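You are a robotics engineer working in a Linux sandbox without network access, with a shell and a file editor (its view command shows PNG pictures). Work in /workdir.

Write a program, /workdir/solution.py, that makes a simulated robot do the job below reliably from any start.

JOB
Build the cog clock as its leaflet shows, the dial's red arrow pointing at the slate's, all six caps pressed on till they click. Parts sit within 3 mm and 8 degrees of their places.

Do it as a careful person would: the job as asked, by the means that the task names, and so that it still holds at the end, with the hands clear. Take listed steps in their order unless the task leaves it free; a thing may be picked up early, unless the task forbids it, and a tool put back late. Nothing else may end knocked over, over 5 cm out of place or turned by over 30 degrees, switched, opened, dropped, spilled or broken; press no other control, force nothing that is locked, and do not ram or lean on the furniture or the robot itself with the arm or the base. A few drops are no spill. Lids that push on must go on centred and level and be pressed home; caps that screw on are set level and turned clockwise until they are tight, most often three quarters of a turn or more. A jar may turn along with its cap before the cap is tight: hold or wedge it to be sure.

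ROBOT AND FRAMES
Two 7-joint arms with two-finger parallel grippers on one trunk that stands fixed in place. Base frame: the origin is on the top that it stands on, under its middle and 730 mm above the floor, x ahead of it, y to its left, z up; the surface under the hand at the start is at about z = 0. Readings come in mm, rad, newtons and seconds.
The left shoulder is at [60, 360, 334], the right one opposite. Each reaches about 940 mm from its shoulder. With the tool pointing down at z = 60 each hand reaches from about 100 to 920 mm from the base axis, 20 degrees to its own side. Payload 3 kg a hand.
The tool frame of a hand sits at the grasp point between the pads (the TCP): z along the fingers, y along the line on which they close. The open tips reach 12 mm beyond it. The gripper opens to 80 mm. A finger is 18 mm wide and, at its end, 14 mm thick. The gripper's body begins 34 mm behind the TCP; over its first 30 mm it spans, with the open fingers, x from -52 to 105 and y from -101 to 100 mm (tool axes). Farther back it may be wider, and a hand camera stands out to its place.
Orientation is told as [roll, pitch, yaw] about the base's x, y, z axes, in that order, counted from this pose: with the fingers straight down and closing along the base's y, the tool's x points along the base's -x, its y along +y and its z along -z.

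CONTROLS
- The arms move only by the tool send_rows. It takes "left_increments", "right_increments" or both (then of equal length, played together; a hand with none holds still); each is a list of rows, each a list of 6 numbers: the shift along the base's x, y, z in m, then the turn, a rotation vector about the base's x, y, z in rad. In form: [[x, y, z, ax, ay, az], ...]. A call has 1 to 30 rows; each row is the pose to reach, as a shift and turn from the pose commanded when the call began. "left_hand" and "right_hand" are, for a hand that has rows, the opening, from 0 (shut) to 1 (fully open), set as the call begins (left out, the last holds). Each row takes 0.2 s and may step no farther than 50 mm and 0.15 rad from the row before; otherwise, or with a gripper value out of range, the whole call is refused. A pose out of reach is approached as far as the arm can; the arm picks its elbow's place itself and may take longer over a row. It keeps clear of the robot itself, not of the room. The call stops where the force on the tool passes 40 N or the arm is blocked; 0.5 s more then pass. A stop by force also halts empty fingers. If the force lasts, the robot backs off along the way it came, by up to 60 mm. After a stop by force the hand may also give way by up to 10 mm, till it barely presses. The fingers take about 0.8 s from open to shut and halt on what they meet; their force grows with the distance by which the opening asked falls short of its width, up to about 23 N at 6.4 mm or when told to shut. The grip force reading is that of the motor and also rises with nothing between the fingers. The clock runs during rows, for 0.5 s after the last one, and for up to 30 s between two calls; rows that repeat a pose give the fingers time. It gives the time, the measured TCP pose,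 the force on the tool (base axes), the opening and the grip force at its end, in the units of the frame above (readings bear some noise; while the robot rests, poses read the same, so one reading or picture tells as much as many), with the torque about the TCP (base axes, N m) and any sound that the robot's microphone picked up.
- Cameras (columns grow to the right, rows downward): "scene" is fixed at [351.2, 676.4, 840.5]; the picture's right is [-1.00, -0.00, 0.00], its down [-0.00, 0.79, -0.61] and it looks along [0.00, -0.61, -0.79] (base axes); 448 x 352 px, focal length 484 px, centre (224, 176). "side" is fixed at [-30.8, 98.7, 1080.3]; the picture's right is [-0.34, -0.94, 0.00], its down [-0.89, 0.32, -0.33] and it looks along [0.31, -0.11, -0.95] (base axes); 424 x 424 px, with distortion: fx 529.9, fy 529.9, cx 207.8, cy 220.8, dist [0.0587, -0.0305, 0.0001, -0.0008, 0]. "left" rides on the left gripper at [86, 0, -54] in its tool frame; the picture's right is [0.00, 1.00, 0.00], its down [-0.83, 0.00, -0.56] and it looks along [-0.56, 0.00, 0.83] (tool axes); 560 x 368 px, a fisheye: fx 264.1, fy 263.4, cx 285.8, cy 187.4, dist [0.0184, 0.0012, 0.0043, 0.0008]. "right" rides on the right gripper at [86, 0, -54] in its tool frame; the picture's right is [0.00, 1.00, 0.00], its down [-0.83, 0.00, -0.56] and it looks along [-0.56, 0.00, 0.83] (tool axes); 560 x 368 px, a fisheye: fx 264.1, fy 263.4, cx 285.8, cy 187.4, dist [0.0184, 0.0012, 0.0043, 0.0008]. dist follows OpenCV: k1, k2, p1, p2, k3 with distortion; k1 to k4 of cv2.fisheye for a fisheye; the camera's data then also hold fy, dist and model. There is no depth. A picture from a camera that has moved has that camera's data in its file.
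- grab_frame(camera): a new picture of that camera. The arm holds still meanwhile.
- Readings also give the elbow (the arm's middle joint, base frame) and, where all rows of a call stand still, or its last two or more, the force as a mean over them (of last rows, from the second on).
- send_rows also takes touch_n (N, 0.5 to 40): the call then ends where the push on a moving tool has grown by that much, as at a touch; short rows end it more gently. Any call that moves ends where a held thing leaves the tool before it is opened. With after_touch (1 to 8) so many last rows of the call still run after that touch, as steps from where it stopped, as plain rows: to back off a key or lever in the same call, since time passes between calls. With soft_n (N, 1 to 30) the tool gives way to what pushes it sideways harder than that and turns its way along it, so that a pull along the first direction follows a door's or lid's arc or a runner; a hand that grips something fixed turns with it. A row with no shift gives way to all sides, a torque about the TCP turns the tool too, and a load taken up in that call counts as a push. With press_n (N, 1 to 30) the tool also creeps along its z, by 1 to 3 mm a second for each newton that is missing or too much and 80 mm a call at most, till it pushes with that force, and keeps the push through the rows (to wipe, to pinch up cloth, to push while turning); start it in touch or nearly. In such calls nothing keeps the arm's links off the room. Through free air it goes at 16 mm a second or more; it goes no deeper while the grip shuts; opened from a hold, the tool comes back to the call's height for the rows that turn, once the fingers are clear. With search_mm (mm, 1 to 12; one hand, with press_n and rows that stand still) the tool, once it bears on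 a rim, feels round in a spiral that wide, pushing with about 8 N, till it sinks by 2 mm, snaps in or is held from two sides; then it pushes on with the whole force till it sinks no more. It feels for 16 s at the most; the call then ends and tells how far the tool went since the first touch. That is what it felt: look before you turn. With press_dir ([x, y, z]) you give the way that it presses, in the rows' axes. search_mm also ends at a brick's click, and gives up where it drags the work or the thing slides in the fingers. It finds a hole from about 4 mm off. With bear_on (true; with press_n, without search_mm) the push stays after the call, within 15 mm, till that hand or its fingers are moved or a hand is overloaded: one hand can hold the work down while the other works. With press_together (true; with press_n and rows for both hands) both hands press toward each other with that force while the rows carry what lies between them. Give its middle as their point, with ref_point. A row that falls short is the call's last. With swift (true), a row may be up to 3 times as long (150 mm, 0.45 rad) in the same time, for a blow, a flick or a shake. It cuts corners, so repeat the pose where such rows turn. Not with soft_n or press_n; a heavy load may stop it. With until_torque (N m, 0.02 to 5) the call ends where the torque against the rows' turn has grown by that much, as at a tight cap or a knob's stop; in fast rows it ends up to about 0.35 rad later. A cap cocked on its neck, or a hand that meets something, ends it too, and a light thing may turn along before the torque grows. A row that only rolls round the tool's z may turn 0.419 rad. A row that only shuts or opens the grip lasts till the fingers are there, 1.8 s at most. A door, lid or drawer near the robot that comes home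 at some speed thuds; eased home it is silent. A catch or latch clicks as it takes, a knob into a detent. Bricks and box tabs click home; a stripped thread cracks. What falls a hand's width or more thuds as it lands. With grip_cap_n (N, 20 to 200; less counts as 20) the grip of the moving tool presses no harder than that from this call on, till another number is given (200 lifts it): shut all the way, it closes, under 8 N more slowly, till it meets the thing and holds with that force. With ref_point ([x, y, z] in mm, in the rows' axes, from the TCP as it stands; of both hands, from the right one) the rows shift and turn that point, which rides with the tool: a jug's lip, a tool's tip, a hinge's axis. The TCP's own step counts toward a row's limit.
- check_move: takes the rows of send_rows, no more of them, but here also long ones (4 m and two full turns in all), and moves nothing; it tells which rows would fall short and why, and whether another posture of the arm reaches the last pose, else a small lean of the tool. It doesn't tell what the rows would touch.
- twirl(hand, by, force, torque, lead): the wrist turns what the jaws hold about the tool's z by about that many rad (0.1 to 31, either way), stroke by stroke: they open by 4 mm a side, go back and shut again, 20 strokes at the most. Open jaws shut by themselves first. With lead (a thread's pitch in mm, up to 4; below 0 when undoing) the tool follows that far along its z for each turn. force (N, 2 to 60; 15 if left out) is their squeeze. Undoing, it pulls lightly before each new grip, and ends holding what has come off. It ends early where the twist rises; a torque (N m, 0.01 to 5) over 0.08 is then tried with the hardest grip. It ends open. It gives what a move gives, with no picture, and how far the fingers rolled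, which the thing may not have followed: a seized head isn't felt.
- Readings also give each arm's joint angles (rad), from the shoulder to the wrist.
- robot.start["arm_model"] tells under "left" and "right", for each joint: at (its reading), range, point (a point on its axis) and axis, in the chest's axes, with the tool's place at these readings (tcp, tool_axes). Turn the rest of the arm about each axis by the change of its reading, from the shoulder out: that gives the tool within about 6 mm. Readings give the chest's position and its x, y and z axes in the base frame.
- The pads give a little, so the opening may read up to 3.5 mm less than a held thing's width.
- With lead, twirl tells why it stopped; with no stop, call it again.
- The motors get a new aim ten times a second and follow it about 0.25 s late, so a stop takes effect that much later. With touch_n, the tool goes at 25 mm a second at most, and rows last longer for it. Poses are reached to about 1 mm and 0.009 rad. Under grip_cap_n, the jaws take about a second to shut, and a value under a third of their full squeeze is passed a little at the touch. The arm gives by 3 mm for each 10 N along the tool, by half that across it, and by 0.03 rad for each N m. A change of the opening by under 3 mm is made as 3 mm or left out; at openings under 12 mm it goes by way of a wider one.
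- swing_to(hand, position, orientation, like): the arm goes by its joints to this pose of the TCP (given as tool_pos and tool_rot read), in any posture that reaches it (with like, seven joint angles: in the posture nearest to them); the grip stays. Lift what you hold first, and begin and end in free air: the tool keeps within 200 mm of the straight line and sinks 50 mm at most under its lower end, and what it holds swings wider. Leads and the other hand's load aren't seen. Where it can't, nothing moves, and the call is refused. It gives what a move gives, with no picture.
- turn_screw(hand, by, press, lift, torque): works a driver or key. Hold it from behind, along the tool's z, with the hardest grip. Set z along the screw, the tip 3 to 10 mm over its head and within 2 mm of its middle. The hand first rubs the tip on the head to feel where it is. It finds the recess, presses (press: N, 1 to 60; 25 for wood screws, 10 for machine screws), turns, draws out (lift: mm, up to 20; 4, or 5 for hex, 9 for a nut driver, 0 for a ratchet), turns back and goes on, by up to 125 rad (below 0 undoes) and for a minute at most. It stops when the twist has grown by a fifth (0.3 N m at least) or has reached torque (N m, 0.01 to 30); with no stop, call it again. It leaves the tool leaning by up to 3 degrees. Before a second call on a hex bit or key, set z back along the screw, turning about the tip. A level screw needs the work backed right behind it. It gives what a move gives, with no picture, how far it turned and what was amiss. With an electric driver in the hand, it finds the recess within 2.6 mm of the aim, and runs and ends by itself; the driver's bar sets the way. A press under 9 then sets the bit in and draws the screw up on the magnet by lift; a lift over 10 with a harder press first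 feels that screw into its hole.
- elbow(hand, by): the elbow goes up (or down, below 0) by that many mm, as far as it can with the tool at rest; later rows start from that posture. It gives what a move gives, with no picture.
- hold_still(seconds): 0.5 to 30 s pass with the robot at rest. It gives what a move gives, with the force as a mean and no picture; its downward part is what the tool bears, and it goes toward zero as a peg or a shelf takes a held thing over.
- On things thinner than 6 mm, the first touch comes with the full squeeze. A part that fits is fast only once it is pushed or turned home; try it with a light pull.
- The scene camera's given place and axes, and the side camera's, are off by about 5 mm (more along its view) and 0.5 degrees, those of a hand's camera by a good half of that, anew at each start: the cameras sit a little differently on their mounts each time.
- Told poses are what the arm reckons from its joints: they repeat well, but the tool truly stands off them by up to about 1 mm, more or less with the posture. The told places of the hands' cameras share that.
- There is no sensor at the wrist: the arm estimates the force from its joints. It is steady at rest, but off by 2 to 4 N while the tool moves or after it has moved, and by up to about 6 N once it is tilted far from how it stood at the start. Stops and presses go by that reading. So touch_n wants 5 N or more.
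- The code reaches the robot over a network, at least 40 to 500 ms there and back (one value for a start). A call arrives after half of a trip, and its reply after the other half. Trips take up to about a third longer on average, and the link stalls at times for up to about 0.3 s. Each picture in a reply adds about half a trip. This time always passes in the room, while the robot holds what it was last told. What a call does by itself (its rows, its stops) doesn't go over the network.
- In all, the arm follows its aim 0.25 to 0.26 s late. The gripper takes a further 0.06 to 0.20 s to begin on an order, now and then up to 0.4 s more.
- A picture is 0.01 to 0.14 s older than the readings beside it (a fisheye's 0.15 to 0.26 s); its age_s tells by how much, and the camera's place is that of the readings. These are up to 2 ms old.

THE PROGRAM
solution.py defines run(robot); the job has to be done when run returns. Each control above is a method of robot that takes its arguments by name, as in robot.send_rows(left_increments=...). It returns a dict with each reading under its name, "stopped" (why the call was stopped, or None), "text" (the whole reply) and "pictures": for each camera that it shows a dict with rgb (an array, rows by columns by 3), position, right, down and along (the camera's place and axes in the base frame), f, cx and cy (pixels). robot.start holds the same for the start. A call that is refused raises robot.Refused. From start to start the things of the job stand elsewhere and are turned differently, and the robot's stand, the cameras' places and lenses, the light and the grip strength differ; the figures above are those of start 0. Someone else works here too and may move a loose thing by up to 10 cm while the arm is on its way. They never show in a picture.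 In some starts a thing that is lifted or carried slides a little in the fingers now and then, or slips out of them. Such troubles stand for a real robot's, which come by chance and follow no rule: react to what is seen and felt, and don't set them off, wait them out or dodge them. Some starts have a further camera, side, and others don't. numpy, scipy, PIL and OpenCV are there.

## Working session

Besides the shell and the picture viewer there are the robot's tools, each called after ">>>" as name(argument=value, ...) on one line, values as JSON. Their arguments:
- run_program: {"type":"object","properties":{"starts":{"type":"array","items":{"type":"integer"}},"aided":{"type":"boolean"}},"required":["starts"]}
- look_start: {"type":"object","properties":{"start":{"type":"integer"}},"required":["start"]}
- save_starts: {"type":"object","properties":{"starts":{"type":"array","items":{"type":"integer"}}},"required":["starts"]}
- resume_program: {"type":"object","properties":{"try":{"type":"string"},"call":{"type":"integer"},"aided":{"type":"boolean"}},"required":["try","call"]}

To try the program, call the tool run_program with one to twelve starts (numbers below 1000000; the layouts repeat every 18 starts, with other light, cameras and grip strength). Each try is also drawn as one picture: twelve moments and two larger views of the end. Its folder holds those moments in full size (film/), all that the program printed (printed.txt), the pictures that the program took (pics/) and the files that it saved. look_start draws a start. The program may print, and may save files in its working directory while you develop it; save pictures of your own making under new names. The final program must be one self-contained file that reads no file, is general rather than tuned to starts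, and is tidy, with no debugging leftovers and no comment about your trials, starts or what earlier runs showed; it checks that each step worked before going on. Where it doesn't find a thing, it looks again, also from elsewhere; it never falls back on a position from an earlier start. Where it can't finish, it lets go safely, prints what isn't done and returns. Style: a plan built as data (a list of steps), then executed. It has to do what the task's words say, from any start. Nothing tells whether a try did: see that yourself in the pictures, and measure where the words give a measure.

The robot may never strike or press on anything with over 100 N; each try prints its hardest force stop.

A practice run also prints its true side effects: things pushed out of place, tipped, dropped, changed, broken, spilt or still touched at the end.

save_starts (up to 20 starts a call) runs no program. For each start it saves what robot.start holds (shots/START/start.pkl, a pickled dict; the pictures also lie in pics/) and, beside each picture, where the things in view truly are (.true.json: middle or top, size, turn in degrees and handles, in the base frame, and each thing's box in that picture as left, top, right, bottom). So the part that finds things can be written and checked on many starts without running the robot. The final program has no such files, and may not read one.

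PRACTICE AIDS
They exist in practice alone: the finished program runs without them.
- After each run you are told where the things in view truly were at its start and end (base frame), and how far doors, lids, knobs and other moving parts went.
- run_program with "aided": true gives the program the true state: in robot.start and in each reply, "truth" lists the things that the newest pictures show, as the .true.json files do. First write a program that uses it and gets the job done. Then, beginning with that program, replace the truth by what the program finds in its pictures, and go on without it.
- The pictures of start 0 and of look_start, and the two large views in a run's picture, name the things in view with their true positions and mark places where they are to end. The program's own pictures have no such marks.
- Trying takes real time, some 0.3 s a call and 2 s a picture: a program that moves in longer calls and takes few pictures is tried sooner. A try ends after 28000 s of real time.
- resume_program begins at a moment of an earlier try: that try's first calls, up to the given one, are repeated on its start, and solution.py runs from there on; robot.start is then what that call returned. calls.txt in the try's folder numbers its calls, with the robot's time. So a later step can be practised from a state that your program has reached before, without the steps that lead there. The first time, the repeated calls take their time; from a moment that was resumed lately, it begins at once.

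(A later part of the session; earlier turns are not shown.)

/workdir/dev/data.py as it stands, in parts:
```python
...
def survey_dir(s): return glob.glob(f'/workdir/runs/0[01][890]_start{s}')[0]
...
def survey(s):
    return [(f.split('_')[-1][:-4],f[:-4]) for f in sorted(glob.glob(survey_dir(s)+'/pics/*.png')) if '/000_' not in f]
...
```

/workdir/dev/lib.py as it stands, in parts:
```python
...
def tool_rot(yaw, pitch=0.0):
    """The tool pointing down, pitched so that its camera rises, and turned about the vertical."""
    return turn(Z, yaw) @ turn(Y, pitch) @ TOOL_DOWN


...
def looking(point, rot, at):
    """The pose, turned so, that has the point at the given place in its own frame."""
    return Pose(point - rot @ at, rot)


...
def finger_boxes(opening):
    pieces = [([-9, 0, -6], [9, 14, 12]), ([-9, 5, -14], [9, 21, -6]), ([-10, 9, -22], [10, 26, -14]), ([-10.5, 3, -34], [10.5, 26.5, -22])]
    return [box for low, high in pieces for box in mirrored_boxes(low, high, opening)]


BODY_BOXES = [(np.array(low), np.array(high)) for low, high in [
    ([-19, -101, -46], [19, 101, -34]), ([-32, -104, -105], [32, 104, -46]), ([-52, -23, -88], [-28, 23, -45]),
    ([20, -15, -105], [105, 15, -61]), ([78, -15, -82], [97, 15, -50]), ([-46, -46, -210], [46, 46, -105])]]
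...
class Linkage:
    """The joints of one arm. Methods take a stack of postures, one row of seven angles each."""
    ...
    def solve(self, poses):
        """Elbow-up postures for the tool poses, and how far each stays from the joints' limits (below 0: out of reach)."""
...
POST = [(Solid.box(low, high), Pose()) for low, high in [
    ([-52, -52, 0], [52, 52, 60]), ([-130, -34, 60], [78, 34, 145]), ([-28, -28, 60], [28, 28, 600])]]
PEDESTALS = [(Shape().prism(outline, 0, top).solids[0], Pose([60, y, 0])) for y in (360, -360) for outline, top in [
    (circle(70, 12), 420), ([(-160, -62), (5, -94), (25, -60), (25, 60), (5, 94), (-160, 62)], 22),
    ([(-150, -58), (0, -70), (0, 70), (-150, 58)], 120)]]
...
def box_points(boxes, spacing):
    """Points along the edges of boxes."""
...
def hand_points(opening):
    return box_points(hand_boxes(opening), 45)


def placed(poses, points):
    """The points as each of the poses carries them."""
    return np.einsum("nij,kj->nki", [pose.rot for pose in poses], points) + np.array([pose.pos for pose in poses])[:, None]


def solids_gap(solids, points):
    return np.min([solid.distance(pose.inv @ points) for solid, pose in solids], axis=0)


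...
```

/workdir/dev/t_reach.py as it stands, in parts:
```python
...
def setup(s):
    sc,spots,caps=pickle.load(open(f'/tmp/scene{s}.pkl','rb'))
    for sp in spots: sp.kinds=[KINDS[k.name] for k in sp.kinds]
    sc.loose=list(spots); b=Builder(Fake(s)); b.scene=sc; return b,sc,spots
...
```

```bash
cd /workdir && python -c "
import sys; sys.path.insert(0,'dev'); import data
for s in (1,3,8,11): print(data.survey_dir(s), len(data.survey(s)))"
sed -i "s#def survey_dir(s): .*#def survey_dir(s): return sorted(d for n in ('008','009','010') for d in glob.glob(f'/workdir/runs/{n}_start{s}'))[-1]#" dev/data.py
python -c "
import sys; sys.path.insert(0,'dev'); import data
print([(data.survey_dir(s)[14:], len(data.survey(s))) for s in range(18)])"
timeout 300 python dev/t_spots.py 1 3 8 11 | cut -c1-200 && time timeout 400 python dev/t_reach.py
```

```text
/workdir/runs/019_start1 86
/workdir/runs/018_start3 125
/workdir/runs/009_start8 9
/workdir/runs/018_start11 177
[('009_start0', 9), ('008_start1', 9), ('009_start2', 9), ('009_start3', 9), ('009_start4', 9), ('009_start5', 9), ('009_start6', 9), ('009_start7', 9), ('009_start8', 9), ('008_start9', 9), ('010_start10', 9), ('010_start11', 9), ('010_start12', 9), ('010_start13', 9), ('010_start14', 9), ('010_start15', 9), ('010_start16', 9), ('010_start17', 9)]
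1 n=19 worst 5 other caps=[([  55., -169.]), ([ 150., -215.]), ([298., 247.]), ([ 512., -352.])] miss=[] t=5.2
3 n=18 worst 5 other caps=[([  59., -158.]), ([ 206., -282.]), ([273., 322.])] miss=[] t=5.1
8 n=20 worst 7 other caps=[([  74., -103.]), ([ 200., -118.]), ([251., 363.]), ([454., 401.]), ([569., 411.])] miss=[] t=4.8
11 n=20 worst 4 other caps=[([  85., -124.]), ([ 253., -334.]), ([297., 261.]), ([ 504., -369.])] miss=[] t=4.7
0 tall spacer [152. 179.   5.] w0.9 l: 60..34 n8 tilt53 sl0.32 | r: 60..33 n8 tilt53 sl1.03
0 cap [155. 242.   5.] w1.0 l: 12..12 n1 tilt40 sl0.06 | r: 31..14 n8 tilt30 sl1.02
0 short spacer [182. -72.   5.] w0.7 l: 37..-20 n8 tilt22 sl0.65 | r: 37..-20 n8 tilt0 sl0.12
0 cap [193. 126.  16.] w0.9 l: 78..66 n8 tilt34 sl0.22 | r: 73..56 n8 tilt40 sl0.86
0 cap [ 196. -197.   17.] w0.7 l: 93..70 n8 tilt53 sl0.97 | r: 93..71 n8 tilt53 sl0.37
0 short spacer [205. 263.  17.] w0.9 l: 64..31 n8 tilt53 sl0.30 | r: 64..39 n8 tilt53 sl0.96
0 cap [ 207. -254.   17.] w1.0 l: 72..61 n8 tilt53 sl0.97 | r: 72..66 n8 tilt34 sl0.09
0 short spacer [211. 296.  17.] w1.0 l: 44..15 n6 tilt34 sl0.03 | r: 44..28 n8 tilt34 sl0.93
1 cap [  55. -169.    5.] w1.0 l: -2..-9 n8 tilt40 sl0.87 | r: 8..-4 n8 tilt12 sl0.03
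1 cap [ 63. 157.   5.] w1.0 l: 4..-4 n8 tilt15 sl0.04 | r: 3..-10 n8 tilt40 sl0.92
1 short spacer [133.  50.   5.] w0.9 l: 21..4 n8 tilt30 sl0.34 | r: 20..7 n8 tilt30 sl0.64
1 short spacer [134. 211.   5.] w1.0 l: 28..-21 n5 tilt40 sl0.13 | r: 13..7 n8 tilt30 sl1.02
1 short spacer [139. -41.   5.] w0.9 l: 22..16 n8 tilt30 sl0.62 | r: 21..11 n8 tilt30 sl0.36
1 cap [ 142. -163.    5.] w1.0 l: 43..22 n8 tilt46 sl1.03 | r: 43..25 n8 tilt46 sl0.22
1 tall spacer [150. 116.   5.] w1.0 l: 47..32 n8 tilt40 sl0.27 | r: 47..38 n8 tilt40 sl0.87
1 cap [ 150. -215.    5.] w1.0 l: 45..21 n8 tilt46 sl1.02 | r: 45..21 n8 tilt46 sl0.20
2 cap [  80. -228.    5.] w1.0 l: 0..-10 n8 tilt40 sl0.61 | r: 3..-3 n8 tilt50 sl0.15
2 cap [79. 58.  5.] w1.0 l: -3..-8 n8 tilt53 sl0.41 | r: -2..-5 n8 tilt34 sl0.69
2 cap [119.  33.   5.] w1.0 l: 9..-2 n8 tilt53 sl0.23 | r: 9..2 n8 tilt53 sl1.03
2 cap [ 151. -135.    5.] w1.0 l: 60..37 n8 tilt46 sl0.98 | r: 60..32 n8 tilt46 sl0.29
2 middle spacer [178. 220.   5.] w1.0 l: 65..31 n8 tilt30 sl0.05 | r: 44..20 n8 tilt30 sl1.02
2 short spacer [193. 146.  14.] w1.0 l: 83..67 n8 tilt40 sl0.27 | r: 74..54 n8 tilt40 sl1.02
2 short spacer [ 206. -200.   17.] w1.0 l: 78..59 n8 tilt40 sl1.03 | r: 86..63 n8 tilt30 sl0.12
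3 cap [  59. -158.    5.] w1.0 l: 2..-6 n8 tilt40 sl0.92 | r: 2..-2 n8 tilt40 sl0.09
3 short spacer [ 104. -158.    5.] w1.0 l: 17..8 n8 tilt46 sl1.00 | r: 17..9 n8 tilt46 sl0.17
3 short spacer [132. 146.   5.] w1.0 l: 41..20 n8 tilt40 sl0.19 | r: 41..15 n8 tilt40 sl0.94
3 tall spacer [176. 353.   5.] w0.8 l: 9..-1 n8 tilt53 sl0.14 | r: 13..2 n8 tilt34 sl0.62
3 cap [ 206. -282.   17.] w1.0 l: 56..50 n8 tilt53 sl0.87 | r: 56..50 n8 tilt53 sl0.28
3 cap [ 211. -200.   17.] w1.0 l: 104..81 n8 tilt53 sl0.95 | r: 105..86 n8 tilt53 sl0.40
4 cap [ 56. 246.   5.] w1.0 l: -18..-26 n5 tilt46 sl0.06 | r: -18..-26 n8 tilt22 sl0.58
4 cap [ 95. 170.   5.] w1.0 l: 7..5 n8 tilt30 sl0.05 | r: 7..-3 n8 tilt30 sl0.86
4 short spacer [ 153. -251.    5.] w1.0 l: 29..10 n8 tilt30 sl0.92 | r: 12..7 n8 tilt53 sl0.19
4 tall spacer [158. 213.   5.] w0.9 l: 61..46 n8 tilt53 sl0.27 | r: 61..46 n8 tilt53 sl0.97
4 cap [ 172. -199.    5.] w1.0 l: 55..26 n8 tilt40 sl1.03 | r: 55..29 n8 tilt40 sl0.19
4 short spacer [189. 315.  13.] w1.0 l: 29..18 n8 tilt53 sl0.20 | r: 29..20 n8 tilt53 sl0.72
4 cap [ 205. -148.   17.] w1.0 l: 101..81 n8 tilt53 sl0.97 | r: 101..87 n8 tilt53 sl0.43
5 cap [  55. -144.    5.] w1.0 l: -6..-8 n8 tilt46 sl0.90 | r: 3..-6 n8 tilt15 sl0.03
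5 short spacer [129. -26.   5.] w0.9 l: 8..-0 n8 tilt30 sl0.66 | r: 8..-2 n8 tilt30 sl0.34
5 short spacer [150.  41.   5.] w1.0 l: 25..19 n8 tilt40 sl0.27 | r: 34..18 n8 tilt30 sl0.63
5 tall spacer [148. 243.   5.] w0.9 l: 37..17 n8 tilt53 sl0.24 | r: 33..20 n8 tilt34 sl1.05
5 cap [ 181. -180.   14.] w0.8 l: 72..49 n8 tilt46 sl1.04 | r: 72..51 n8 tilt46 sl0.29
5 cap [ 186. -277.   17.] w0.7 l: 42..36 n8 tilt34 sl0.96 | r: 41..32 n8 tilt53 sl0.24
5 cap [195. 258.  17.] w0.9 l: 61..52 n8 tilt34 sl0.06 | r: 61..51 n8 tilt53 sl0.98
6 cap [  56. -203.    5.] w1.0 l: 2..-20 n8 tilt46 sl0.92 | r: 9..-1 n8 tilt34 sl0.03
6 cap [ 121. -193.    5.] w1.0 l: 25..4 n8 tilt40 sl0.99 | r: 30..18 n8 tilt40 sl0.14
6 cap [146. 121.   5.] w1.0 l: 50..33 n8 tilt46 sl0.25 | r: 50..36 n8 tilt46 sl1.04
6 middle spacer [157. 204.   5.] w0.9 l: 52..43 n8 tilt50 sl0.29 | r: 52..28 n8 tilt50 sl0.99
6 cap [176. 156.   5.] w0.8 l: 71..40 n8 tilt46 sl0.29 | r: 71..24 n8 tilt46 sl1.02
6 cap [178.  85.   5.] w0.6 l: 54..24 n8 tilt30 sl0.31 | r: 55..9 n8 tilt30 sl0.74
6 short spacer [ 192. -240.   13.] w1.0 l: 68..54 n8 tilt53 sl0.96 | r: 68..56 n8 tilt53 sl0.31
6 cap [ 205. -339.   17.] w0.9 l: 39..32 n8 tilt34 sl0.74 | r: 38..29 n8 tilt53 sl0.22
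6 short spacer [207. 202.  17.] w0.7 l: 90..65 n8 tilt34 sl0.16 | r: 68..56 n8 tilt34 sl1.05
7 cap [158. 260.   5.] w1.0 l: 11..11 n1 tilt40 sl0.04 | r: 25..2 n8 tilt30 sl0.94
7 cap [ 183. -158.   16.] w0.9 l: 83..55 n8 tilt50 sl1.00 | r: 83..61 n8 tilt50 sl0.38
7 cap [189. 294.  17.] w0.9 l: 26..12 n8 tilt50 sl0.16 | r: 35..22 n8 tilt34 sl0.88
7 short spacer [195. 111.  17.] w1.0 l: 88..69 n8 tilt53 sl0.40 | r: 88..65 n8 tilt53 sl0.98
7 cap [ 196. -312.   17.] w0.9 l: 34..27 n8 tilt53 sl0.82 | r: 34..25 n8 tilt53 sl0.21
7 cap [ 201. -254.   17.] w1.0 l: 68..57 n8 tilt53 sl0.98 | r: 68..60 n8 tilt34 sl0.08
8 cap [  3. 239.   5.] w1.0 l: -6..-23 n8 tilt46 sl0.11 | r: -20..-23 n2 tilt53 sl0.37
8 short spacer [  41. -224.    5.] w0.9 l: -15..-26 n7 tilt30 sl0.61 | r: -2..-7 n8 tilt40 sl0.04
8 cap [ 36. 200.   5.] w1.0 l: 2..-14 n8 tilt34 sl0.04 | r: -21..-22 n2 tilt30 sl0.89
8 cap [  74. -103.    5.] w1.0 l: 14..4 n8 tilt30 sl0.82 | r: 14..6 n8 tilt30 sl0.14
8 tall spacer [ 86. 208.   5.] w0.9 l: 24..-8 n8 tilt34 sl0.02 | r: 13..-4 n8 tilt34 sl0.91
8 middle spacer [160. 177.  17.] w1.0 l: 69..50 n8 tilt56 sl0.37 | r: 69..50 n8 tilt56 sl1.02
8 short spacer [160. 274.  17.] w0.9 l: 21..8 n8 tilt53 sl0.17 | r: 22..13 n8 tilt34 sl0.99
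8 short spacer [164. 449.   5.] w0.8 l: 30..11 n8 tilt53 sl0.21 | r: -
8 cap [172. -55.  17.] w1.0 l: 68..58 n8 tilt53 sl0.82 | r: 68..57 n8 tilt53 sl0.54
8 short spacer [192.  81.  17.] w0.9 l: 82..70 n8 tilt50 sl0.50 | r: 82..66 n8 tilt50 sl0.90
8 cap [ 200. -118.   17.] w1.0 l: 92..79 n8 tilt53 sl0.96 | r: 92..79 n8 tilt53 sl0.40
9 cap [-33. 111.   5.] w1.0 l: 8..-14 n8 tilt30 sl0.15 | r: -14..-21 n8 tilt53 sl0.88
9 cap [-26. 208.   5.] w1.0 l: 16..4 n8 tilt30 sl0.04 | r: -12..-27 n8 tilt53 sl0.80
9 cap [  50. -127.    5.] w1.0 l: 2..-3 n8 tilt30 sl0.89 | r: 2..-3 n8 tilt22 sl0.11
9 cap [ 60. 159.   5.] w1.0 l: 2..-7 n8 tilt12 sl0.04 | r: -0..-17 n8 tilt30 sl0.87
9 tall spacer [ 96. 171.   5.] w0.9 l: 19..8 n8 tilt50 sl0.21 | r: 19..8 n8 tilt50 sl0.93
9 short spacer [114.  43.   5.] w1.0 l: -3..-11 n8 tilt40 sl0.50 | r: -3..-11 n8 tilt40 sl0.51
9 middle spacer [128. 251.   5.] w0.9 l: -4..-8 n2 tilt50 sl0.08 | r: 14..-4 n8 tilt30 sl0.91
9 cap [ 152. -301.   17.] w1.0 l: -3..-12 n8 tilt53 sl0.37 | r: -3..-17 n8 tilt53 sl0.10
9 short spacer [151. 157.  17.] w0.8 l: 57..39 n8 tilt53 sl0.30 | r: 57..36 n8 tilt53 sl1.01
9 short spacer [158. 200.  17.] w1.0 l: 61..46 n8 tilt53 sl0.28 | r: 61..43 n8 tilt53 sl0.99
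9 short spacer [169. -36.  17.] w0.8 l: 52..33 n8 tilt30 sl0.58 | r: 49..32 n8 tilt30 sl0.39
9 cap [ 185. -144.   17.] w1.0 l: 71..52 n8 tilt40 sl1.00 | r: 82..62 n8 tilt40 sl0.27
10 cap [125. 138.   5.] w1.0 l: 48..20 n8 tilt46 sl0.24 | r: 48..15 n8 tilt46 sl0.95
10 short spacer [151. -44.   5.] w0.8 l: 31..18 n8 tilt30 sl0.69 | r: 26..20 n8 tilt40 sl0.27
10 cap [ 165. -237.    5.] w1.0 l: 36..19 n8 tilt30 sl1.00 | r: -3..-30 n8 tilt40 sl0.06
10 short spacer [182. 314.   5.] w0.8 l: - | r: -9..-22 n2 tilt12 sl0.83
10 cap [195. 275.  17.] w0.9 l: 50..25 n8 tilt34 sl0.03 | r: 50..37 n8 tilt34 sl0.96
10 cap [ 206. -187.   17.] w1.0 l: 97..63 n8 tilt50 sl1.00 | r: 98..73 n8 tilt50 sl0.38
11 cap [  85. -124.    5.] w1.0 l: 15..11 n8 tilt53 sl0.91 | r: 15..11 n8 tilt53 sl0.27
11 cap [ 179. -172.    5.] w0.6 l: 50..7 n8 tilt30 sl1.02 | r: 50..-6 n8 tilt30 sl0.13
11 short spacer [192. -61.  13.] w0.8 l: 73..61 n8 tilt46 sl0.81 | r: 73..61 n8 tilt46 sl0.50
11 short spacer [ 198. -311.   17.] w0.9 l: 39..30 n8 tilt53 sl0.72 | r: 39..28 n8 tilt53 sl0.23
11 short spacer [193. 174.  17.] w1.0 l: 92..67 n8 tilt53 sl0.41 | r: 92..61 n8 tilt53 sl1.01
11 middle spacer [203. 284.  17.] w1.0 l: 54..38 n8 tilt34 sl0.04 | r: 54..44 n8 tilt34 sl0.94
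11 tall spacer [215. 222.  17.] w1.0 l: 96..88 n8 tilt56 sl0.44 | r: 96..85 n8 tilt56 sl0.97
12 cap [105.  35.   5.] w1.0 l: -4..-11 n8 tilt30 sl0.31 | r: -4..-10 n8 tilt30 sl0.62
12 cap [133. 107.   5.] w1.0 l: 40..26 n8 tilt46 sl0.26 | r: 40..27 n8 tilt46 sl0.98
12 cap [ 132. -447.    5.] w0.3 l: - | r: 6..-6 n8 tilt53 sl0.15
12 cap [ 176. -262.    5.] w0.9 l: 22..-7 n8 tilt40 sl0.84 | r: 22..22 n1 tilt40 sl0.07
12 cap [ 202. -192.   17.] w0.8 l: 77..55 n8 tilt40 sl1.05 | r: 77..59 n8 tilt40 sl0.25
13 short spacer [97. 60.  5.] w1.0 l: -1..-13 n8 tilt30 sl0.29 | r: 1..-6 n8 tilt34 sl0.57
13 short spacer [ 154. -430.    5.] w0.8 l: -13..-25 n3 tilt40 sl0.29 | r: 7..-9 n8 tilt53 sl0.15
13 cap [ 155. -179.    5.] w1.0 l: 54..28 n8 tilt46 sl1.01 | r: 54..35 n8 tilt46 sl0.25
13 middle spacer [160.  95.   5.] w1.0 l: 58..50 n8 tilt50 sl0.35 | r: 58..50 n8 tilt50 sl1.02
13 cap [177.  33.   5.] w0.5 l: 55..6 n8 tilt30 sl0.43 | r: 58..2 n8 tilt30 sl0.59
13 short spacer [199. 213.  17.] w0.9 l: 88..72 n8 tilt53 sl0.35 | r: 88..67 n8 tilt53 sl0.94
13 cap [ 206. -348.   17.] w0.9 l: 37..31 n8 tilt34 sl0.71 | r: 37..28 n8 tilt53 sl0.22
14 cap [ 134. -184.    5.] w1.0 l: 16..6 n8 tilt30 sl0.93 | r: 31..20 n8 tilt30 sl0.06
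14 tall spacer [164. 301.   5.] w0.9 l: 10..-0 n8 tilt53 sl0.14 | r: 14..3 n8 tilt34 sl0.93
14 short spacer [184. -69.   7.] w0.9 l: 11..-1 n6 tilt12 sl0.58 | r: 39..-1 n6 tilt0 sl0.12
14 short spacer [177. 212.   5.] w0.9 l: 29..-23 n6 tilt30 sl0.05 | r: 29..8 n8 tilt30 sl1.01
14 cap [ 204. -168.   17.] w1.0 l: 79..58 n8 tilt40 sl1.04 | r: 87..66 n8 tilt40 sl0.30
15 cap [ 61. 212.   5.] w1.0 l: 4..0 n8 tilt40 sl0.07 | r: 0..-11 n8 tilt53 sl0.96
15 short spacer [ 106. -107.    5.] w1.0 l: 26..18 n8 tilt40 sl0.88 | r: 23..18 n8 tilt46 sl0.28
15 short spacer [ 204. -306.   17.] w0.9 l: 43..24 n8 tilt53 sl0.59 | r: 43..18 n8 tilt53 sl0.23
15 cap [ 198. -175.   17.] w0.9 l: 95..75 n8 tilt53 sl1.00 | r: 95..76 n8 tilt53 sl0.41
15 cap [200. 152.  17.] w0.9 l: 91..76 n8 tilt50 sl0.38 | r: 91..68 n8 tilt50 sl1.00
15 cap [ 206. -271.   17.] w1.0 l: 62..55 n8 tilt53 sl0.89 | r: 62..54 n8 tilt53 sl0.30
15 short spacer [208. 217.  17.] w1.0 l: 87..63 n8 tilt34 sl0.14 | r: 69..48 n8 tilt34 sl1.02
16 short spacer [ 105. -104.    5.] w0.9 l: 26..17 n8 tilt40 sl0.87 | r: 25..16 n8 tilt40 sl0.16
16 short spacer [125. -19.   5.] w1.0 l: 14..2 n8 tilt30 sl0.50 | r: 14..-3 n8 tilt30 sl0.40
16 middle spacer [140. 234.   5.] w0.9 l: 27..-17 n8 tilt46 sl0.16 | r: 28..9 n8 tilt30 sl1.03
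16 short spacer [153. 197.   5.] w1.0 l: 45..24 n8 tilt30 sl0.06 | r: 40..5 n8 tilt40 sl0.96
16 cap [ 171. -139.    5.] w1.0 l: 71..47 n8 tilt46 sl1.02 | r: 71..46 n8 tilt46 sl0.32
16 tall spacer [175. 342.   5.] w0.7 l: 14..2 n8 tilt53 sl0.15 | r: 15..5 n8 tilt34 sl0.76
16 cap [202. 186.  17.] w1.0 l: 100..77 n8 tilt53 sl0.41 | r: 100..76 n8 tilt53 sl0.98
16 cap [ 206. -334.   17.] w1.0 l: 36..29 n8 tilt30 sl0.77 | r: 33..24 n8 tilt53 sl0.20
16 cap [ 209. -221.   17.] w1.0 l: 89..78 n8 tilt53 sl0.91 | r: 89..81 n8 tilt53 sl0.36
17 cap [  14. -197.    5.] w1.0 l: -9..-28 n8 tilt53 sl0.89 | r: 7..-2 n8 tilt34 sl0.06
17 tall spacer [ 93. 260.   5.] w0.8 l: -13..-26 n8 tilt53 sl0.06 | r: -6..-17 n8 tilt34 sl0.88
17 cap [95. 76.  5.] w1.0 l: 6..-6 n8 tilt40 sl0.26 | r: 6..1 n8 tilt22 sl0.72
17 cap [ 119. -223.    5.] w1.0 l: 13..-11 n8 tilt22 sl0.97 | r: 10..-17 n5 tilt40 sl0.05
17 short spacer [149. 241.  17.] w0.9 l: 38..23 n8 tilt53 sl0.23 | r: 38..24 n8 tilt53 sl1.01
17 short spacer [169. -44.  17.] w0.9 l: 52..36 n8 tilt30 sl0.65 | r: 49..35 n8 tilt30 sl0.41
17 cap [147. 190.  17.] w0.9 l: 51..37 n8 tilt53 sl0.28 | r: 51..37 n8 tilt53 sl1.02
17 short spacer [ 179. -385.   17.] w0.9 l: 1..-13 n8 tilt30 sl0.51 | r: 5..-2 n8 tilt50 sl0.11
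17 short spacer [178. 111.  17.] w1.0 l: 70..49 n8 tilt34 sl0.26 | r: 55..48 n8 tilt34 sl0.84
17 cap [ 213. -298.   17.] w1.0 l: 57..48 n8 tilt34 sl0.85 | r: 57..46 n8 tilt34 sl0.05
real	2m35.167s
user	4m53.497s
sys	0m1.545s
```

```bash
cd /workdir && cat > dev/t_hard.py <<'EOF'
from t_reach import *
np.set_printoptions(precision=2,suppress=True,linewidth=200,legacy='1.25')
def parts_gaps(arm,poses,postures):
    hand, balls, shoulder = placed(poses, hand_points(24)), arm.linkage.balls(postures), arm.linkage.points[0] * [1, -1, 1]
    g=[(solids_gap(POST, hand) - 12).min(1), (solids_gap(PEDESTALS, hand) - 25).min(1), (np.linalg.norm(hand - shoulder, axis=2) - 112).min(1),
       *(solids_gap(POST, balls) - Linkage.RADII + 5).T, (solids_gap(PEDESTALS, balls[:, 2:]) - Linkage.RADII[2:] + 10).min(1), (np.linalg.norm(balls - shoulder, axis=2) - Linkage.RADII - 104).min(1)]
    return np.array(g).T
N='hand-post hand-ped hand-sh elbow f1 f2 wrist flange neck balls-ped balls-sh'.split()
if __name__=='__main__':
    b,sc,spots=setup(4); print(b.arms[0].linkage.limits.T)
    for p in [(56,246),(3,239),(41,-224),(93,260),(79,58),(105,35),(152,-301),(55,-169),(-33,111),(55,-144)]:
      for offs in [(0,),(-28,-14,0,14,28)]:
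        res=[]
        for arm in b.arms:
            combos=list(product(range(0,360,5),(-34,-28,-22,-12,0,15,30,35,40,45,50,56),offs))
            poses=[looking(np.array([*p,6.]),tool_rot(y,t),(0,o,6)) for y,t,o in combos]
            q,sl=arm.linkage.solve(poses); G=parts_gaps(arm,poses,q); g=G.min(1); g[sl<0.02]=-99; i=g.argmax()
            j=np.minimum(q[i]-arm.linkage.limits[:,0],arm.linkage.limits[:,1]-q[i]).argmin()
            res.append(f"{arm.side[0]} {g[i]:.0f} {combos[i]} j{j+1}:{sl[i]:.2f} "+','.join(f'{N[k]}{G[i,k]:.0f}' for k in np.argsort(G[i])[:2]))
        print(p,len(offs),' | '.join(res))
EOF
time python dev/t_hard.py
```

```text
[[-2.86 -1.73 -2.86  0.1  -2.86 -0.58 -3.65]
 [ 2.86  1.73  2.86  3.04  2.86  3.12  2.08]]
(56, 246) 1 l -16 (255, 45, 0) j4:0.06 hand-ped-16,flange-13 | r -19 (110, -22, 0) j6:0.50 hand-ped-19,wrist-16
(56, 246) 5 l -7 (320, 56, 28) j4:0.18 hand-ped-7,hand-post10 | r -8 (325, 56, 28) j2:0.87 hand-ped-8,wrist10
(3, 239) 1 l -5 (240, 45, 0) j4:0.12 hand-ped-5,flange-3 | r -18 (225, 56, 0) j1:0.21 hand-ped-18,flange4
(3, 239) 5 l 3 (100, -34, -28) j4:0.02 hand-ped3,flange8 | r -11 (220, 56, -28) j1:0.50 f2-11,hand-ped-6
(41, -224) 1 l -9 (35, 56, 0) j2:0.88 hand-ped-9,wrist11 | r -3 (125, 40, 0) j4:0.05 hand-ped-3,flange3
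(41, -224) 5 l -3 (35, 56, -14) j2:0.71 hand-ped-3,wrist-1 | r 5 (50, 45, -14) j4:0.11 hand-ped5,hand-post7
(93, 260) 1 l -11 (315, 56, 0) j4:0.16 hand-ped-11,hand-post45 | r -11 (315, 56, 0) j2:0.49 hand-ped-11,wrist15
(93, 260) 5 l -2 (275, 56, -28) j4:0.18 hand-ped-2,flange4 | r -6 (115, -34, 28) j6:0.38 wrist-6,hand-ped-6
(79, 58) 1 l -3 (0, 40, 0) j4:0.34 hand-post-3,wrist5 | r -1 (235, -34, 0) j7:0.72 hand-post-1,wrist11
(79, 58) 5 l 6 (40, 56, -14) j4:0.21 hand-post6,hand-ped18 | r 6 (40, 56, -14) j2:0.98 hand-post6,hand-ped18
(105, 35) 1 l 7 (0, 56, 0) j4:0.54 hand-post7,elbow80 | r 7 (0, 56, 0) j4:0.71 hand-post7,elbow74
(105, 35) 5 l 19 (45, 56, 28) j4:0.36 hand-post19,wrist63 | r 19 (45, 56, 28) j4:0.97 hand-post19,elbow55
(152, -301) 1 l 6 (35, 56, 0) j2:0.83 hand-ped6,elbow79 | r 6 (35, 56, 0) j4:0.19 hand-ped6,balls-ped95
(152, -301) 5 l 10 (350, 56, -28) j2:0.60 hand-ped10,elbow85 | r 10 (350, 56, -28) j4:0.18 hand-ped10,balls-ped96
(55, -169) 1 l -0 (15, 50, 0) j4:0.91 hand-post-0,wrist1 | r 10 (130, 15, 0) j4:0.02 hand-post10,hand-ped16
(55, -169) 5 l 14 (25, 56, 28) j4:0.95 hand-post14,hand-ped15 | r 14 (25, 56, 28) j4:0.23 hand-post14,hand-ped15
(-33, 111) 1 l 12 (115, 35, 0) j4:0.13 hand-ped12,hand-post16 | r -9 (145, 56, 0) j2:0.87 elbow-9,hand-post-6
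(-33, 111) 5 l 15 (120, 30, 14) j4:0.13 hand-post15,hand-ped17 | r -2 (165, 56, 28) j1:0.84 hand-post-2,elbow2
(55, -144) 1 l -3 (355, 56, 0) j2:1.00 hand-ped-3,hand-post-1 | r 4 (120, 15, 0) j4:0.04 hand-post4,flange4
(55, -144) 5 l 11 (345, 50, -28) j4:0.97 hand-ped11,hand-post16 | r 11 (345, 45, -28) j4:0.17 hand-ped11,hand-post13
real	0m36.735s
user	0m32.336s
sys	0m4.301s
```

```bash
cd /workdir && cat dev/selfmap.py | head -50; sed -n 1,20p dev/t_self.py
```

```text
import pickle,time
def run(robot):
    b=Robot(robot); b.draw_back(); rng=np.random.default_rng(1); out=[]
    for arm in b.arms:
        arm.swing_to(GATES[arm.side]); n=0
        while n<450:
            pos=[rng.uniform(30,260),rng.uniform(-420,420),rng.choice([10,10,40,100,160])]
            pose=Pose(pos,tool_rot(rng.uniform(0,360),rng.choice([-30,0,0,12,25,40,53])))
            q,slack=arm.linkage.solve([pose]); balls=arm.linkage.balls(q)
            hand=robot_gaps([pose])[0]; links=(solids_gap(ROBOT_BLOCKERS,balls[:,2:])-Linkage.RADII[2:]).min()
            if slack[0]<0.02 or hand<-10 or links<-45 or (hand>70 and links>50): continue
            out_=pose.shifted(X*150+Z*40); q1,s1=arm.linkage.solve([out_])
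            if s1[0]<0.02 or abs(q1[0,6]-q[0,6])>2: continue
            way=joint_way(arm,[arm.posture,q1[0]]); way=[way[i] for i in np.linspace(0,len(way)-1,11).round().astype(int)[1:]]
            way+=[out_.toward(pose,s) for s in np.linspace(0,1,21)[1:]]
            try: text=robot.check_move(**arm.rows(way))['text']
            except robot.Refused as e: text='REFUSED'+str(e)
            out.append((arm.side,[(p.pos,p.rot) for p in way],text)); n+=1
        arm.swing_to(PARKED[arm.side])
    pickle.dump((out,{a.side:a.posture for a in b.arms},{k:robot.start[k] for k in('arm_model','chest position','chest axes')}),open('map.pkl','wb'))
from recs import *
import re,collections
out,parked,st=pickle.load(open('../runs/020_start1/map.pkl','rb'))
L={s:Linkage(st['arm_model'][s],Pose(st['chest position'],np.transpose(st['chest axes']))) for s in SIDES}
S=[]  # side, pose, label (ok / body / other), boundary
cnt=collections.Counter()
for side,way,text in out:
    way=[Pose(*p) for p in way]
    m=re.search(r'\(row (\d+): ([^;]*);',text)
    if 'REFUSED' in text: cnt['ref']+=1; continue
    if not m: cnt['ok']+=1; S.append((side,way[-1],'ok',None)); continue
    k=int(m.group(1))-1; why=re.sub(r'[\d,]+ ','',m.group(2))[:40]; cnt[why,k>=10]+=1
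    if k>10 and 'meet' in why: S.append((side,way[k-1],'ok',None)); S.append((side,way[k],'body' if 'body' in why else 'other' if 'other' in why else why,text))
if __name__=='__main__':
    print(cnt); print([t for _,_,t in out if 'short' in t][:3]); print(parked)
    for lab in ('body','other'):
      for side in SIDES:
        R=[s for s in S if s[2]==lab and s[0]==side]; print(lab,side,len(R))
        for s in R[:14]:
            p=s[1]; q,sl=L[side].solve([p]); b=L[side].balls(q)
```

```bash
cd /workdir/dev && cat > t_self3.py <<'EOF'
from t_self import *
from scipy.optimize import minimize
np.set_printoptions(precision=0,suppress=True,linewidth=200,legacy='1.25')
print(cnt); print(set(re.sub(r'[\d.]+','#',s[3])[:260] for s in S if s[2]=='body'))
cyl=[PEDESTALS[0],PEDESTALS[3]]; rest=[PEDESTALS[i] for i in (1,2,4,5)]
names=['fingers','slide','body','bump','camarm','cam','wrist']
B=[np.array(finger_boxes(80))]+[np.array([b]) for b in BODY_BOXES]
P=[s[1] for s in S]; lab=np.array([s[2] for s in S]); ok=lab=='ok'
for n,b in zip(names,B):
    H=placed(P,box_points(b,15)); g=solids_gap(cyl,H).min(1); g2=solids_gap(rest,H).min(1); g3=solids_gap(POST,H).min(1)
    print(n,'cyl ok',np.sort(g[ok])[:8],'rest ok',np.sort(g2[ok])[:6],'post ok',np.sort(g3[ok])[:6])
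H=placed(P,hand_points(24)); g=solids_gap(cyl,H).min(1)
print('body g',np.sort(g[lab=='body']))
EOF
python t_self3.py
```

```text
Counter({'ok': 699, ("the arm would meet the robot's body", True): 143, ('the arm would meet the other arm', True): 33, ('the arm would meet the other arm', False): 24, ("the arm would meet the robot's body", False): 1})
{"right hand would fall short: row #, #, # (row #: the arm would meet the robot's body; short by # mm and # rad; no clear posture reaches the last pose from here; it does with the tool turned by [-#, #, #] rad about the base axes)", "right hand would fall short: row #, #, #, #, #, # (row #: the arm would meet the robot's body; short by # mm and # rad; no clear posture reaches the last pose from here)", "right hand would fall short: row #, #, #, #, #, #, #, # (row #: the arm would meet the robot's body; short by # mm and # rad; no clear posture reaches the last pose from here; it does with the tool turned by [#, #, -#] rad about the base axes)", "right hand would fall short: row #, #, #, #, #, #, #, #, #, # (row #: the arm would meet the robot's body; short by # mm and # rad; no clear posture reaches the last pose from here)", "right hand would fall short: row #, # (row #: the arm would meet the robot's body; short by # mm and # rad; no clear posture reaches the last pose from here; it does with the tool turned by [-#, #, #] rad about the base axes)", "right hand would fall short: row #, #, #, #, #, #, #, #, # (row #: the arm would meet the robot's body; short by # mm and # rad; no clear posture reaches the last pose from here; it does with the tool turned by [#, #, #] rad about the base axes)", "left hand would fall short: row #, #, #, #, # (row #: the arm would meet the robot's body; short by # mm and # rad; no clear posture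 reaches the last pose from here; it does with the tool turned by [-#, #, -#] rad about the base axes)", "left hand would fall short: row #, #, #, # (row #: the arm would meet the robot's body; short by # mm and # rad; no clear posture reaches the last pose from here; it does with the tool turned by [-#, -#, -#] rad about the base axes)", "right hand would fall short: row #, #, #, #, #, #, #, # (row #: the arm would meet the robot's body; short by # mm and # rad; no clear posture reaches the last pose from here; it does with the tool turned by [-#, #, #] rad about the base axes)", "left hand would fall short: row #, #, #, #, # (row #: the arm would meet the robot's body; short by # mm and # rad; no clear posture reaches the last pose from here; it does with the tool turned by [-#, #, #] rad about the base axes)", "right hand would fall short: row #, #, #, #, #, #, #, # (row #: the arm would meet the robot's body; short by # mm and # rad; no clear posture reaches the last pose from here; it does with the tool turned by [-#, #, -#] rad about the base axes)", "right hand would fall short: row #, #, #, #, #, # (row #: the arm would meet the robot's body; short by # mm and # rad; no clear posture reaches the last pose from here; it does with the tool turned by [#, #, #] rad about the base axes)", "left hand would fall short: row #, #, #, #, #, #, #, #, #, #, # (row #: the arm would meet the robot's body; short by # mm and # rad; no clear posture reaches the last pose from here)", "right hand would fall short: row # (row #: the arm would meet the robot's body; short by # mm and # rad; no clear posture reaches the last pose from here; it does with the tool turned by [-#, #, -#] rad about the base axes)", "left hand would fall short: row #, #, #, #, #, #, # (row #: the arm would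 meet the robot's body; short by # mm and # rad; no clear posture reaches the last pose from here; it does with the tool turned by [-#, #, -#] rad about the base axes)", "left hand would fall short: row #, #, #, #, #, #, #, #, #, #, #, #, #, #, #, #, # (row #: the arm would meet the robot's body; short by # mm and # rad; no clear posture reaches the last pose from here; it does with the tool turned by [-#, #, #] rad about the b", "right hand would fall short: row # (row #: the arm would meet the robot's body; short by # mm and # rad; no clear posture reaches the last pose from here; it does with the tool turned by [#, #, -#] rad about the base axes)", "left hand would fall short: row #, #, #, # (row #: the arm would meet the robot's body; short by # mm and # rad; no clear posture reaches the last pose from here; it does with the tool turned by [-#, -#, #] rad about the base axes)", "left hand would fall short: row #, #, # (row #: the arm would meet the robot's body; short by # mm and # rad; no clear posture reaches the last pose from here; it does with the tool turned by [#, #, #] rad about the base axes)", "left hand would fall short: row #, # (row #: the arm would meet the robot's body; short by # mm and # rad; no clear posture reaches the last pose from here; it does with the tool turned by [-#, -#, #] rad about the base axes)", "right hand would fall short: row #, #, #, #, #, #, #, #, #, #, #, #, #, # (row #: the arm would meet the robot's body; short by # mm and # rad; no clear posture reaches the last pose from here; it does with the tool turned by [#, #, #] rad about the base axes)", "right hand would fall short: row #, #, #, #, # (row #: the arm would meet the robot's body; short by # mm and # rad; no clear posture reaches the last pose from here; it does with the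 tool turned by [#, #, -#] rad about the base axes)", "left hand would fall short: row #, #, #, #, #, #, # (row #: the arm would meet the robot's body; short by # mm and # rad; no clear posture reaches the last pose from here; it does with the tool turned by [-#, #, #] rad about the base axes)", "left hand would fall short: row #, #, #, #, #, #, #, #, #, #, #, #, #, # (row #: the arm would meet the robot's body; short by # mm and # rad; no clear posture reaches the last pose from here; it does with the tool turned by [-#, #, -#] rad about the base axes", "left hand would fall short: row #, #, #, #, #, # (row #: the arm would meet the robot's body; short by # mm and # rad; no clear posture reaches the last pose from here; it does with the tool turned by [#, #, #] rad about the base axes)", "right hand would fall short: row #, #, #, #, # (row #: the arm would meet the robot's body; short by # mm and # rad; no clear posture reaches the last pose from here; it does with the tool turned by [-#, #, #] rad about the base axes)", "right hand would fall short: row # (row #: the arm would meet the robot's body; short by # mm and # rad; no clear posture reaches the last pose from here; it does with the tool turned by [#, #, #] rad about the base axes)", "left hand would fall short: row #, #, #, #, # (row #: the arm would meet the robot's body; short by # mm and # rad; no clear posture reaches the last pose from here)", "left hand would fall short: row #, #, # (row #: the arm would meet the robot's body; short by # mm and # rad; no clear posture reaches the last pose from here; it does with the tool turned by [-#, #, #] rad about the base axes)", "left hand would fall short: row #, #, # (row #: the arm would meet the robot's body; short by # mm and # rad; no clear posture reaches the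 last pose from here; it does with the tool turned by [-#, #, -#] rad about the base axes)", "right hand would fall short: row #, #, #, #, #, #, #, #, #, #, #, #, #, #, #, # (row #: the arm would meet the robot's body; short by # mm and # rad; no clear posture reaches the last pose from here; it does with the tool turned by [#, #, #] rad about the base", "right hand would fall short: row #, #, #, #, #, #, # (row #: the arm would meet the robot's body; short by # mm and # rad; no clear posture reaches the last pose from here)", "right hand would fall short: row #, #, #, #, #, # (row #: the arm would meet the robot's body; short by # mm and # rad; no clear posture reaches the last pose from here; it does with the tool turned by [#, -#, -#] rad about the base axes)", "left hand would fall short: row # (row #: the arm would meet the robot's body; short by # mm and # rad; no clear posture reaches the last pose from here; it does with the tool turned by [-#, #, #] rad about the base axes)", "left hand would fall short: row #, #, #, #, # (row #: the arm would meet the robot's body; short by # mm and # rad; no clear posture reaches the last pose from here; it does with the tool turned by [#, #, #] rad about the base axes)", "right hand would fall short: row #, # (row #: the arm would meet the robot's body; short by # mm and # rad; no clear posture reaches the last pose from here; it does with the tool turned by [#, -#, #] rad about the base axes)", "left hand would fall short: row #, #, #, #, #, #, #, #, #, # (row #: the arm would meet the robot's body; short by # mm and # rad; no clear posture reaches the last pose from here; it does with the tool turned by [-#, #, #] rad about the base axes)", "left hand would fall short: row #, #, #, #, #, #, #, #, #, #, #, #, #, #, #, #, # (row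 #: the arm would meet the robot's body; short by # mm and # rad; no clear posture reaches the last pose from here)", "left hand would fall short: row #, #, #, # (row #: the arm would meet the robot's body; short by # mm and # rad; no clear posture reaches the last pose from here; it does with the tool turned by [#, #, -#] rad about the base axes)", "left hand would fall short: row # (row #: the arm would meet the robot's body; short by # mm and # rad; no clear posture reaches the last pose from here; it does with the tool turned by [#, #, #] rad about the base axes)", "left hand would fall short: row #, # (row #: the arm would meet the robot's body; short by # mm and # rad; no clear posture reaches the last pose from here; it does with the tool turned by [-#, #, #] rad about the base axes)", "left hand would fall short: row #, #, #, #, #, # (row #: the arm would meet the robot's body; short by # mm and # rad; no clear posture reaches the last pose from here)", "right hand would fall short: row #, #, #, # (row #: the arm would meet the robot's body; short by # mm and # rad; no clear posture reaches the last pose from here; it does with the tool turned by [#, #, #] rad about the base axes)", "right hand would fall short: row #, #, #, # (row #: the arm would meet the robot's body; short by # mm and # rad; no clear posture reaches the last pose from here; it does with the tool turned by [-#, #, #] rad about the base axes)", "right hand would fall short: row #, # (row #: the arm would meet the robot's body; short by # mm and # rad; no clear posture reaches the last pose from here; it does with the tool turned by [#, -#, -#] rad about the base axes)", "left hand would fall short: row #, # (row #: the arm would meet the robot's body; short by # mm and # rad; no clear posture reaches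 the last pose from here; it does with the tool turned by [-#, #, -#] rad about the base axes)", "right hand would fall short: row #, #, #, #, # (row #: the arm would meet the robot's body; short by # mm and # rad; no clear posture reaches the last pose from here)", "left hand would fall short: row #, #, #, #, #, #, #, # (row #: the arm would meet the robot's body; short by # mm and # rad; no clear posture reaches the last pose from here)", "right hand would fall short: row #, #, #, # (row #: the arm would meet the robot's body; short by # mm and # rad; no clear posture reaches the last pose from here; it does with the tool turned by [-#, #, -#] rad about the base axes)", "left hand would fall short: row #, #, #, #, #, #, #, #, # (row #: the arm would meet the robot's body; short by # mm and # rad; no clear posture reaches the last pose from here; it does with the tool turned by [-#, #, #] rad about the base axes)", "right hand would fall short: row #, #, # (row #: the arm would meet the robot's body; short by # mm and # rad; no clear posture reaches the last pose from here; it does with the tool turned by [#, #, -#] rad about the base axes)", "right hand would fall short: row #, #, #, # (row #: the arm would meet the robot's body; short by # mm and # rad; no clear posture reaches the last pose from here; it does with the tool turned by [#, #, -#] rad about the base axes)", "right hand would fall short: row #, #, #, #, #, #, #, #, #, #, #, #, #, # (row #: the arm would meet the robot's body; short by # mm and # rad; no clear posture reaches the last pose from here; it does with the tool turned by [#, #, -#] rad about the base axes", "left hand would fall short: row #, #, #, # (row #: the arm would meet the robot's body; short by # mm and # rad; no clear posture reaches the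 last pose from here; it does with the tool turned by [-#, #, -#] rad about the base axes)", "right hand would fall short: row #, # (row #: the arm would meet the robot's body; short by # mm and # rad; no clear posture reaches the last pose from here; it does with the tool turned by [#, #, #] rad about the base axes)", "right hand would fall short: row #, #, #, #, #, #, #, #, #, #, #, # (row #: the arm would meet the robot's body; short by # mm and # rad; no clear posture reaches the last pose from here)", "right hand would fall short: row #, #, # (row #: the arm would meet the robot's body; short by # mm and # rad; no clear posture reaches the last pose from here; it does with the tool turned by [-#, #, -#] rad about the base axes)", "left hand would fall short: row # (row #: the arm would meet the robot's body; short by # mm and # rad; no clear posture reaches the last pose from here; it does with the tool turned by [-#, #, -#] rad about the base axes)", "left hand would fall short: row #, #, #, # (row #: the arm would meet the robot's body; short by # mm and # rad; no clear posture reaches the last pose from here; it does with the tool turned by [-#, #, #] rad about the base axes)", "right hand would fall short: row #, #, #, #, #, #, #, #, #, #, #, #, #, # (row #: the arm would meet the robot's body; short by # mm and # rad; no clear posture reaches the last pose from here)", "right hand would fall short: row #, #, #, #, #, #, #, #, # (row #: the arm would meet the robot's body; short by # mm and # rad; another posture of the arm reaches the last pose)", "left hand would fall short: row #, # (row #: the arm would meet the robot's body; short by # mm and # rad; no clear posture reaches the last pose from here; it does with the tool turned by [#, #, #] rad about the base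 axes)", "left hand would fall short: row #, #, #, #, #, #, # (row #: the arm would meet the robot's body; short by # mm and # rad; no clear posture reaches the last pose from here)", "left hand would fall short: row #, #, #, #, #, #, # (row #: the arm would meet the robot's body; short by # mm and # rad; no clear posture reaches the last pose from here; it does with the tool turned by [#, #, #] rad about the base axes)", "left hand would fall short: row #, #, #, #, #, #, #, # (row #: the arm would meet the robot's body; short by # mm and # rad; no clear posture reaches the last pose from here; it does with the tool turned by [-#, #, -#] rad about the base axes)", "right hand would fall short: row # (row #: the arm would meet the robot's body; short by # mm and # rad; no clear posture reaches the last pose from here; it does with the tool turned by [-#, #, #] rad about the base axes)", "left hand would fall short: row #, #, #, #, #, # (row #: the arm would meet the robot's body; short by # mm and # rad; no clear posture reaches the last pose from here; it does with the tool turned by [#, #, -#] rad about the base axes)", "left hand would fall short: row #, #, #, #, #, #, #, #, #, # (row #: the arm would meet the robot's body; short by # mm and # rad; no clear posture reaches the last pose from here; it does with the tool turned by [#, -#, #] rad about the base axes)", "right hand would fall short: row #, #, # (row #: the arm would meet the robot's body; short by # mm and # rad; no clear posture reaches the last pose from here; it does with the tool turned by [#, #, #] rad about the base axes)", "left hand would fall short: row #, #, #, #, #, #, #, #, #, #, #, #, #, #, # (row #: the arm would meet the robot's body; short by # mm and # rad; no clear posture reaches the last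 pose from here; it does with the tool turned by [-#, -#, #] rad about the base a", "right hand would fall short: row #, #, #, #, #, #, # (row #: the arm would meet the robot's body; short by # mm and # rad; no clear posture reaches the last pose from here; it does with the tool turned by [#, #, -#] rad about the base axes)", "right hand would fall short: row #, #, # (row #: the arm would meet the robot's body; short by # mm and # rad; no clear posture reaches the last pose from here; it does with the tool turned by [#, -#, #] rad about the base axes)", "left hand would fall short: row #, #, # (row #: the arm would meet the robot's body; short by # mm and # rad; no clear posture reaches the last pose from here; it does with the tool turned by [-#, -#, #] rad about the base axes)", "left hand would fall short: row #, #, #, #, #, # (row #: the arm would meet the robot's body; short by # mm and # rad; no clear posture reaches the last pose from here; it does with the tool turned by [-#, #, #] rad about the base axes)", "left hand would fall short: row # (row #: the arm would meet the robot's body; short by # mm and # rad; no clear posture reaches the last pose from here; it does with the tool turned by [#, #, -#] rad about the base axes)", "left hand would fall short: row # (row #: the arm would meet the robot's body; short by # mm and # rad; no clear posture reaches the last pose from here; it does with the tool turned by [-#, -#, -#] rad about the base axes)", "right hand would fall short: row # (row #: the arm would meet the robot's body; short by # mm and # rad; no clear posture reaches the last pose from here; it does with the tool turned by [-#, -#, -#] rad about the base axes)", "left hand would fall short: row #, #, #, #, #, #, #, # (row #: the arm would meet the robot's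 body; short by # mm and # rad; no clear posture reaches the last pose from here; it does with the tool turned by [-#, #, #] rad about the base axes)", "left hand would fall short: row #, #, #, #, #, #, #, #, # (row #: the arm would meet the robot's body; short by # mm and # rad; no clear posture reaches the last pose from here)", "left hand would fall short: row # (row #: the arm would meet the robot's body; short by # mm and # rad; no clear posture reaches the last pose from here; it does with the tool turned by [-#, -#, #] rad about the base axes)", "right hand would fall short: row #, #, #, #, # (row #: the arm would meet the robot's body; short by # mm and # rad; no clear posture reaches the last pose from here; it does with the tool turned by [#, #, #] rad about the base axes)", "left hand would fall short: row #, #, #, #, #, #, #, #, #, #, #, #, #, # (row #: the arm would meet the robot's body; short by # mm and # rad; no clear posture reaches the last pose from here; it does with the tool turned by [-#, #, #] rad about the base axes)", "right hand would fall short: row #, # (row #: the arm would meet the robot's body; short by # mm and # rad; no clear posture reaches the last pose from here; it does with the tool turned by [-#, -#, #] rad about the base axes)", "left hand would fall short: row #, #, #, #, #, #, #, #, #, #, #, # (row #: the arm would meet the robot's body; short by # mm and # rad; no clear posture reaches the last pose from here; it does with the tool turned by [-#, #, #] rad about the base axes)", "right hand would fall short: row #, #, # (row #: the arm would meet the robot's body; short by # mm and # rad; no clear posture reaches the last pose from here)", "left hand would fall short: row #, #, #, # (row #: the arm would meet the robot's body;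 short by # mm and # rad; no clear posture reaches the last pose from here; it does with the tool turned by [#, #, #] rad about the base axes)"}
fingers cyl ok [16. 20. 23. 24. 26. 27. 30. 30.] rest ok [11. 21. 24. 33. 34. 34.] post ok [-14. -10.  -2.  -2.  -2.  -0.]
slide cyl ok [ 0. 13. 14. 15. 18. 20. 20. 23.] rest ok [17. 17. 21. 21. 23. 25.] post ok [-10.  -8.  -8.  -8.  -7.  -7.]
body cyl ok [-3.  6.  6.  8. 11. 13. 15. 17.] rest ok [15. 19. 20. 20. 20. 21.] post ok [-15. -14. -12. -12. -11. -11.]
bump cyl ok [28. 29. 30. 31. 33. 33. 34. 34.] rest ok [33. 34. 36. 40. 41. 42.] post ok [-10. -10.  -9.  -8.  -7.  -6.]
camarm cyl ok [ 2. 16. 17. 20. 21. 24. 26. 27.] rest ok [13. 26. 29. 36. 38. 38.] post ok [-10.  -8.  -3.  -3.  -2.  -1.]
cam cyl ok [ 5. 19. 20. 27. 28. 28. 29. 29.] rest ok [13. 29. 35. 36. 39. 40.] post ok [-6. -4. -2. -2. -1.  0.]
wrist cyl ok [ 6.  7. 10. 11. 11. 16. 17. 19.] rest ok [21. 33. 35. 35. 35. 36.] post ok [-17. -15. -14. -14. -12.  -8.]
body g [  4.   8.   8.   8.  12.  12.  13.  14.  14.  14.  15.  15.  15.  16.  16.  16.  16.  16.  17.  17.  17.  17.  17.  18.  18.  18.  18.  19.  19.  19.  19.  19.  20.  20.  20.  20.  20.  20.  21.
  21.  21.  21.  21.  21.  21.  21.  21.  21.  21.  21.  22.  22.  22.  22.  22.  22.  22.  22.  22.  22.  22.  23.  23.  23.  23.  23.  23.  24.  24.  24.  24.  24.  24.  25.  25.  25.  25.  25.
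  26.  26.  26.  26.  26.  26.  26.  27.  27.  27.  27.  27.  27.  27.  27.  28.  28.  28.  28.  28.  28.  28.  28.  28.  28.  28.  28.  28.  28.  28.  29.  29.  29.  29.  29.  29.  29.  29.  30.
  30.  30.  30.  30.  31.  31.  31.  31.  31.  32.  33.  33.  33.  33.  34.  34.  34.  34.  35.  35.  37.  42.  44.  55.  97. 135.]
```

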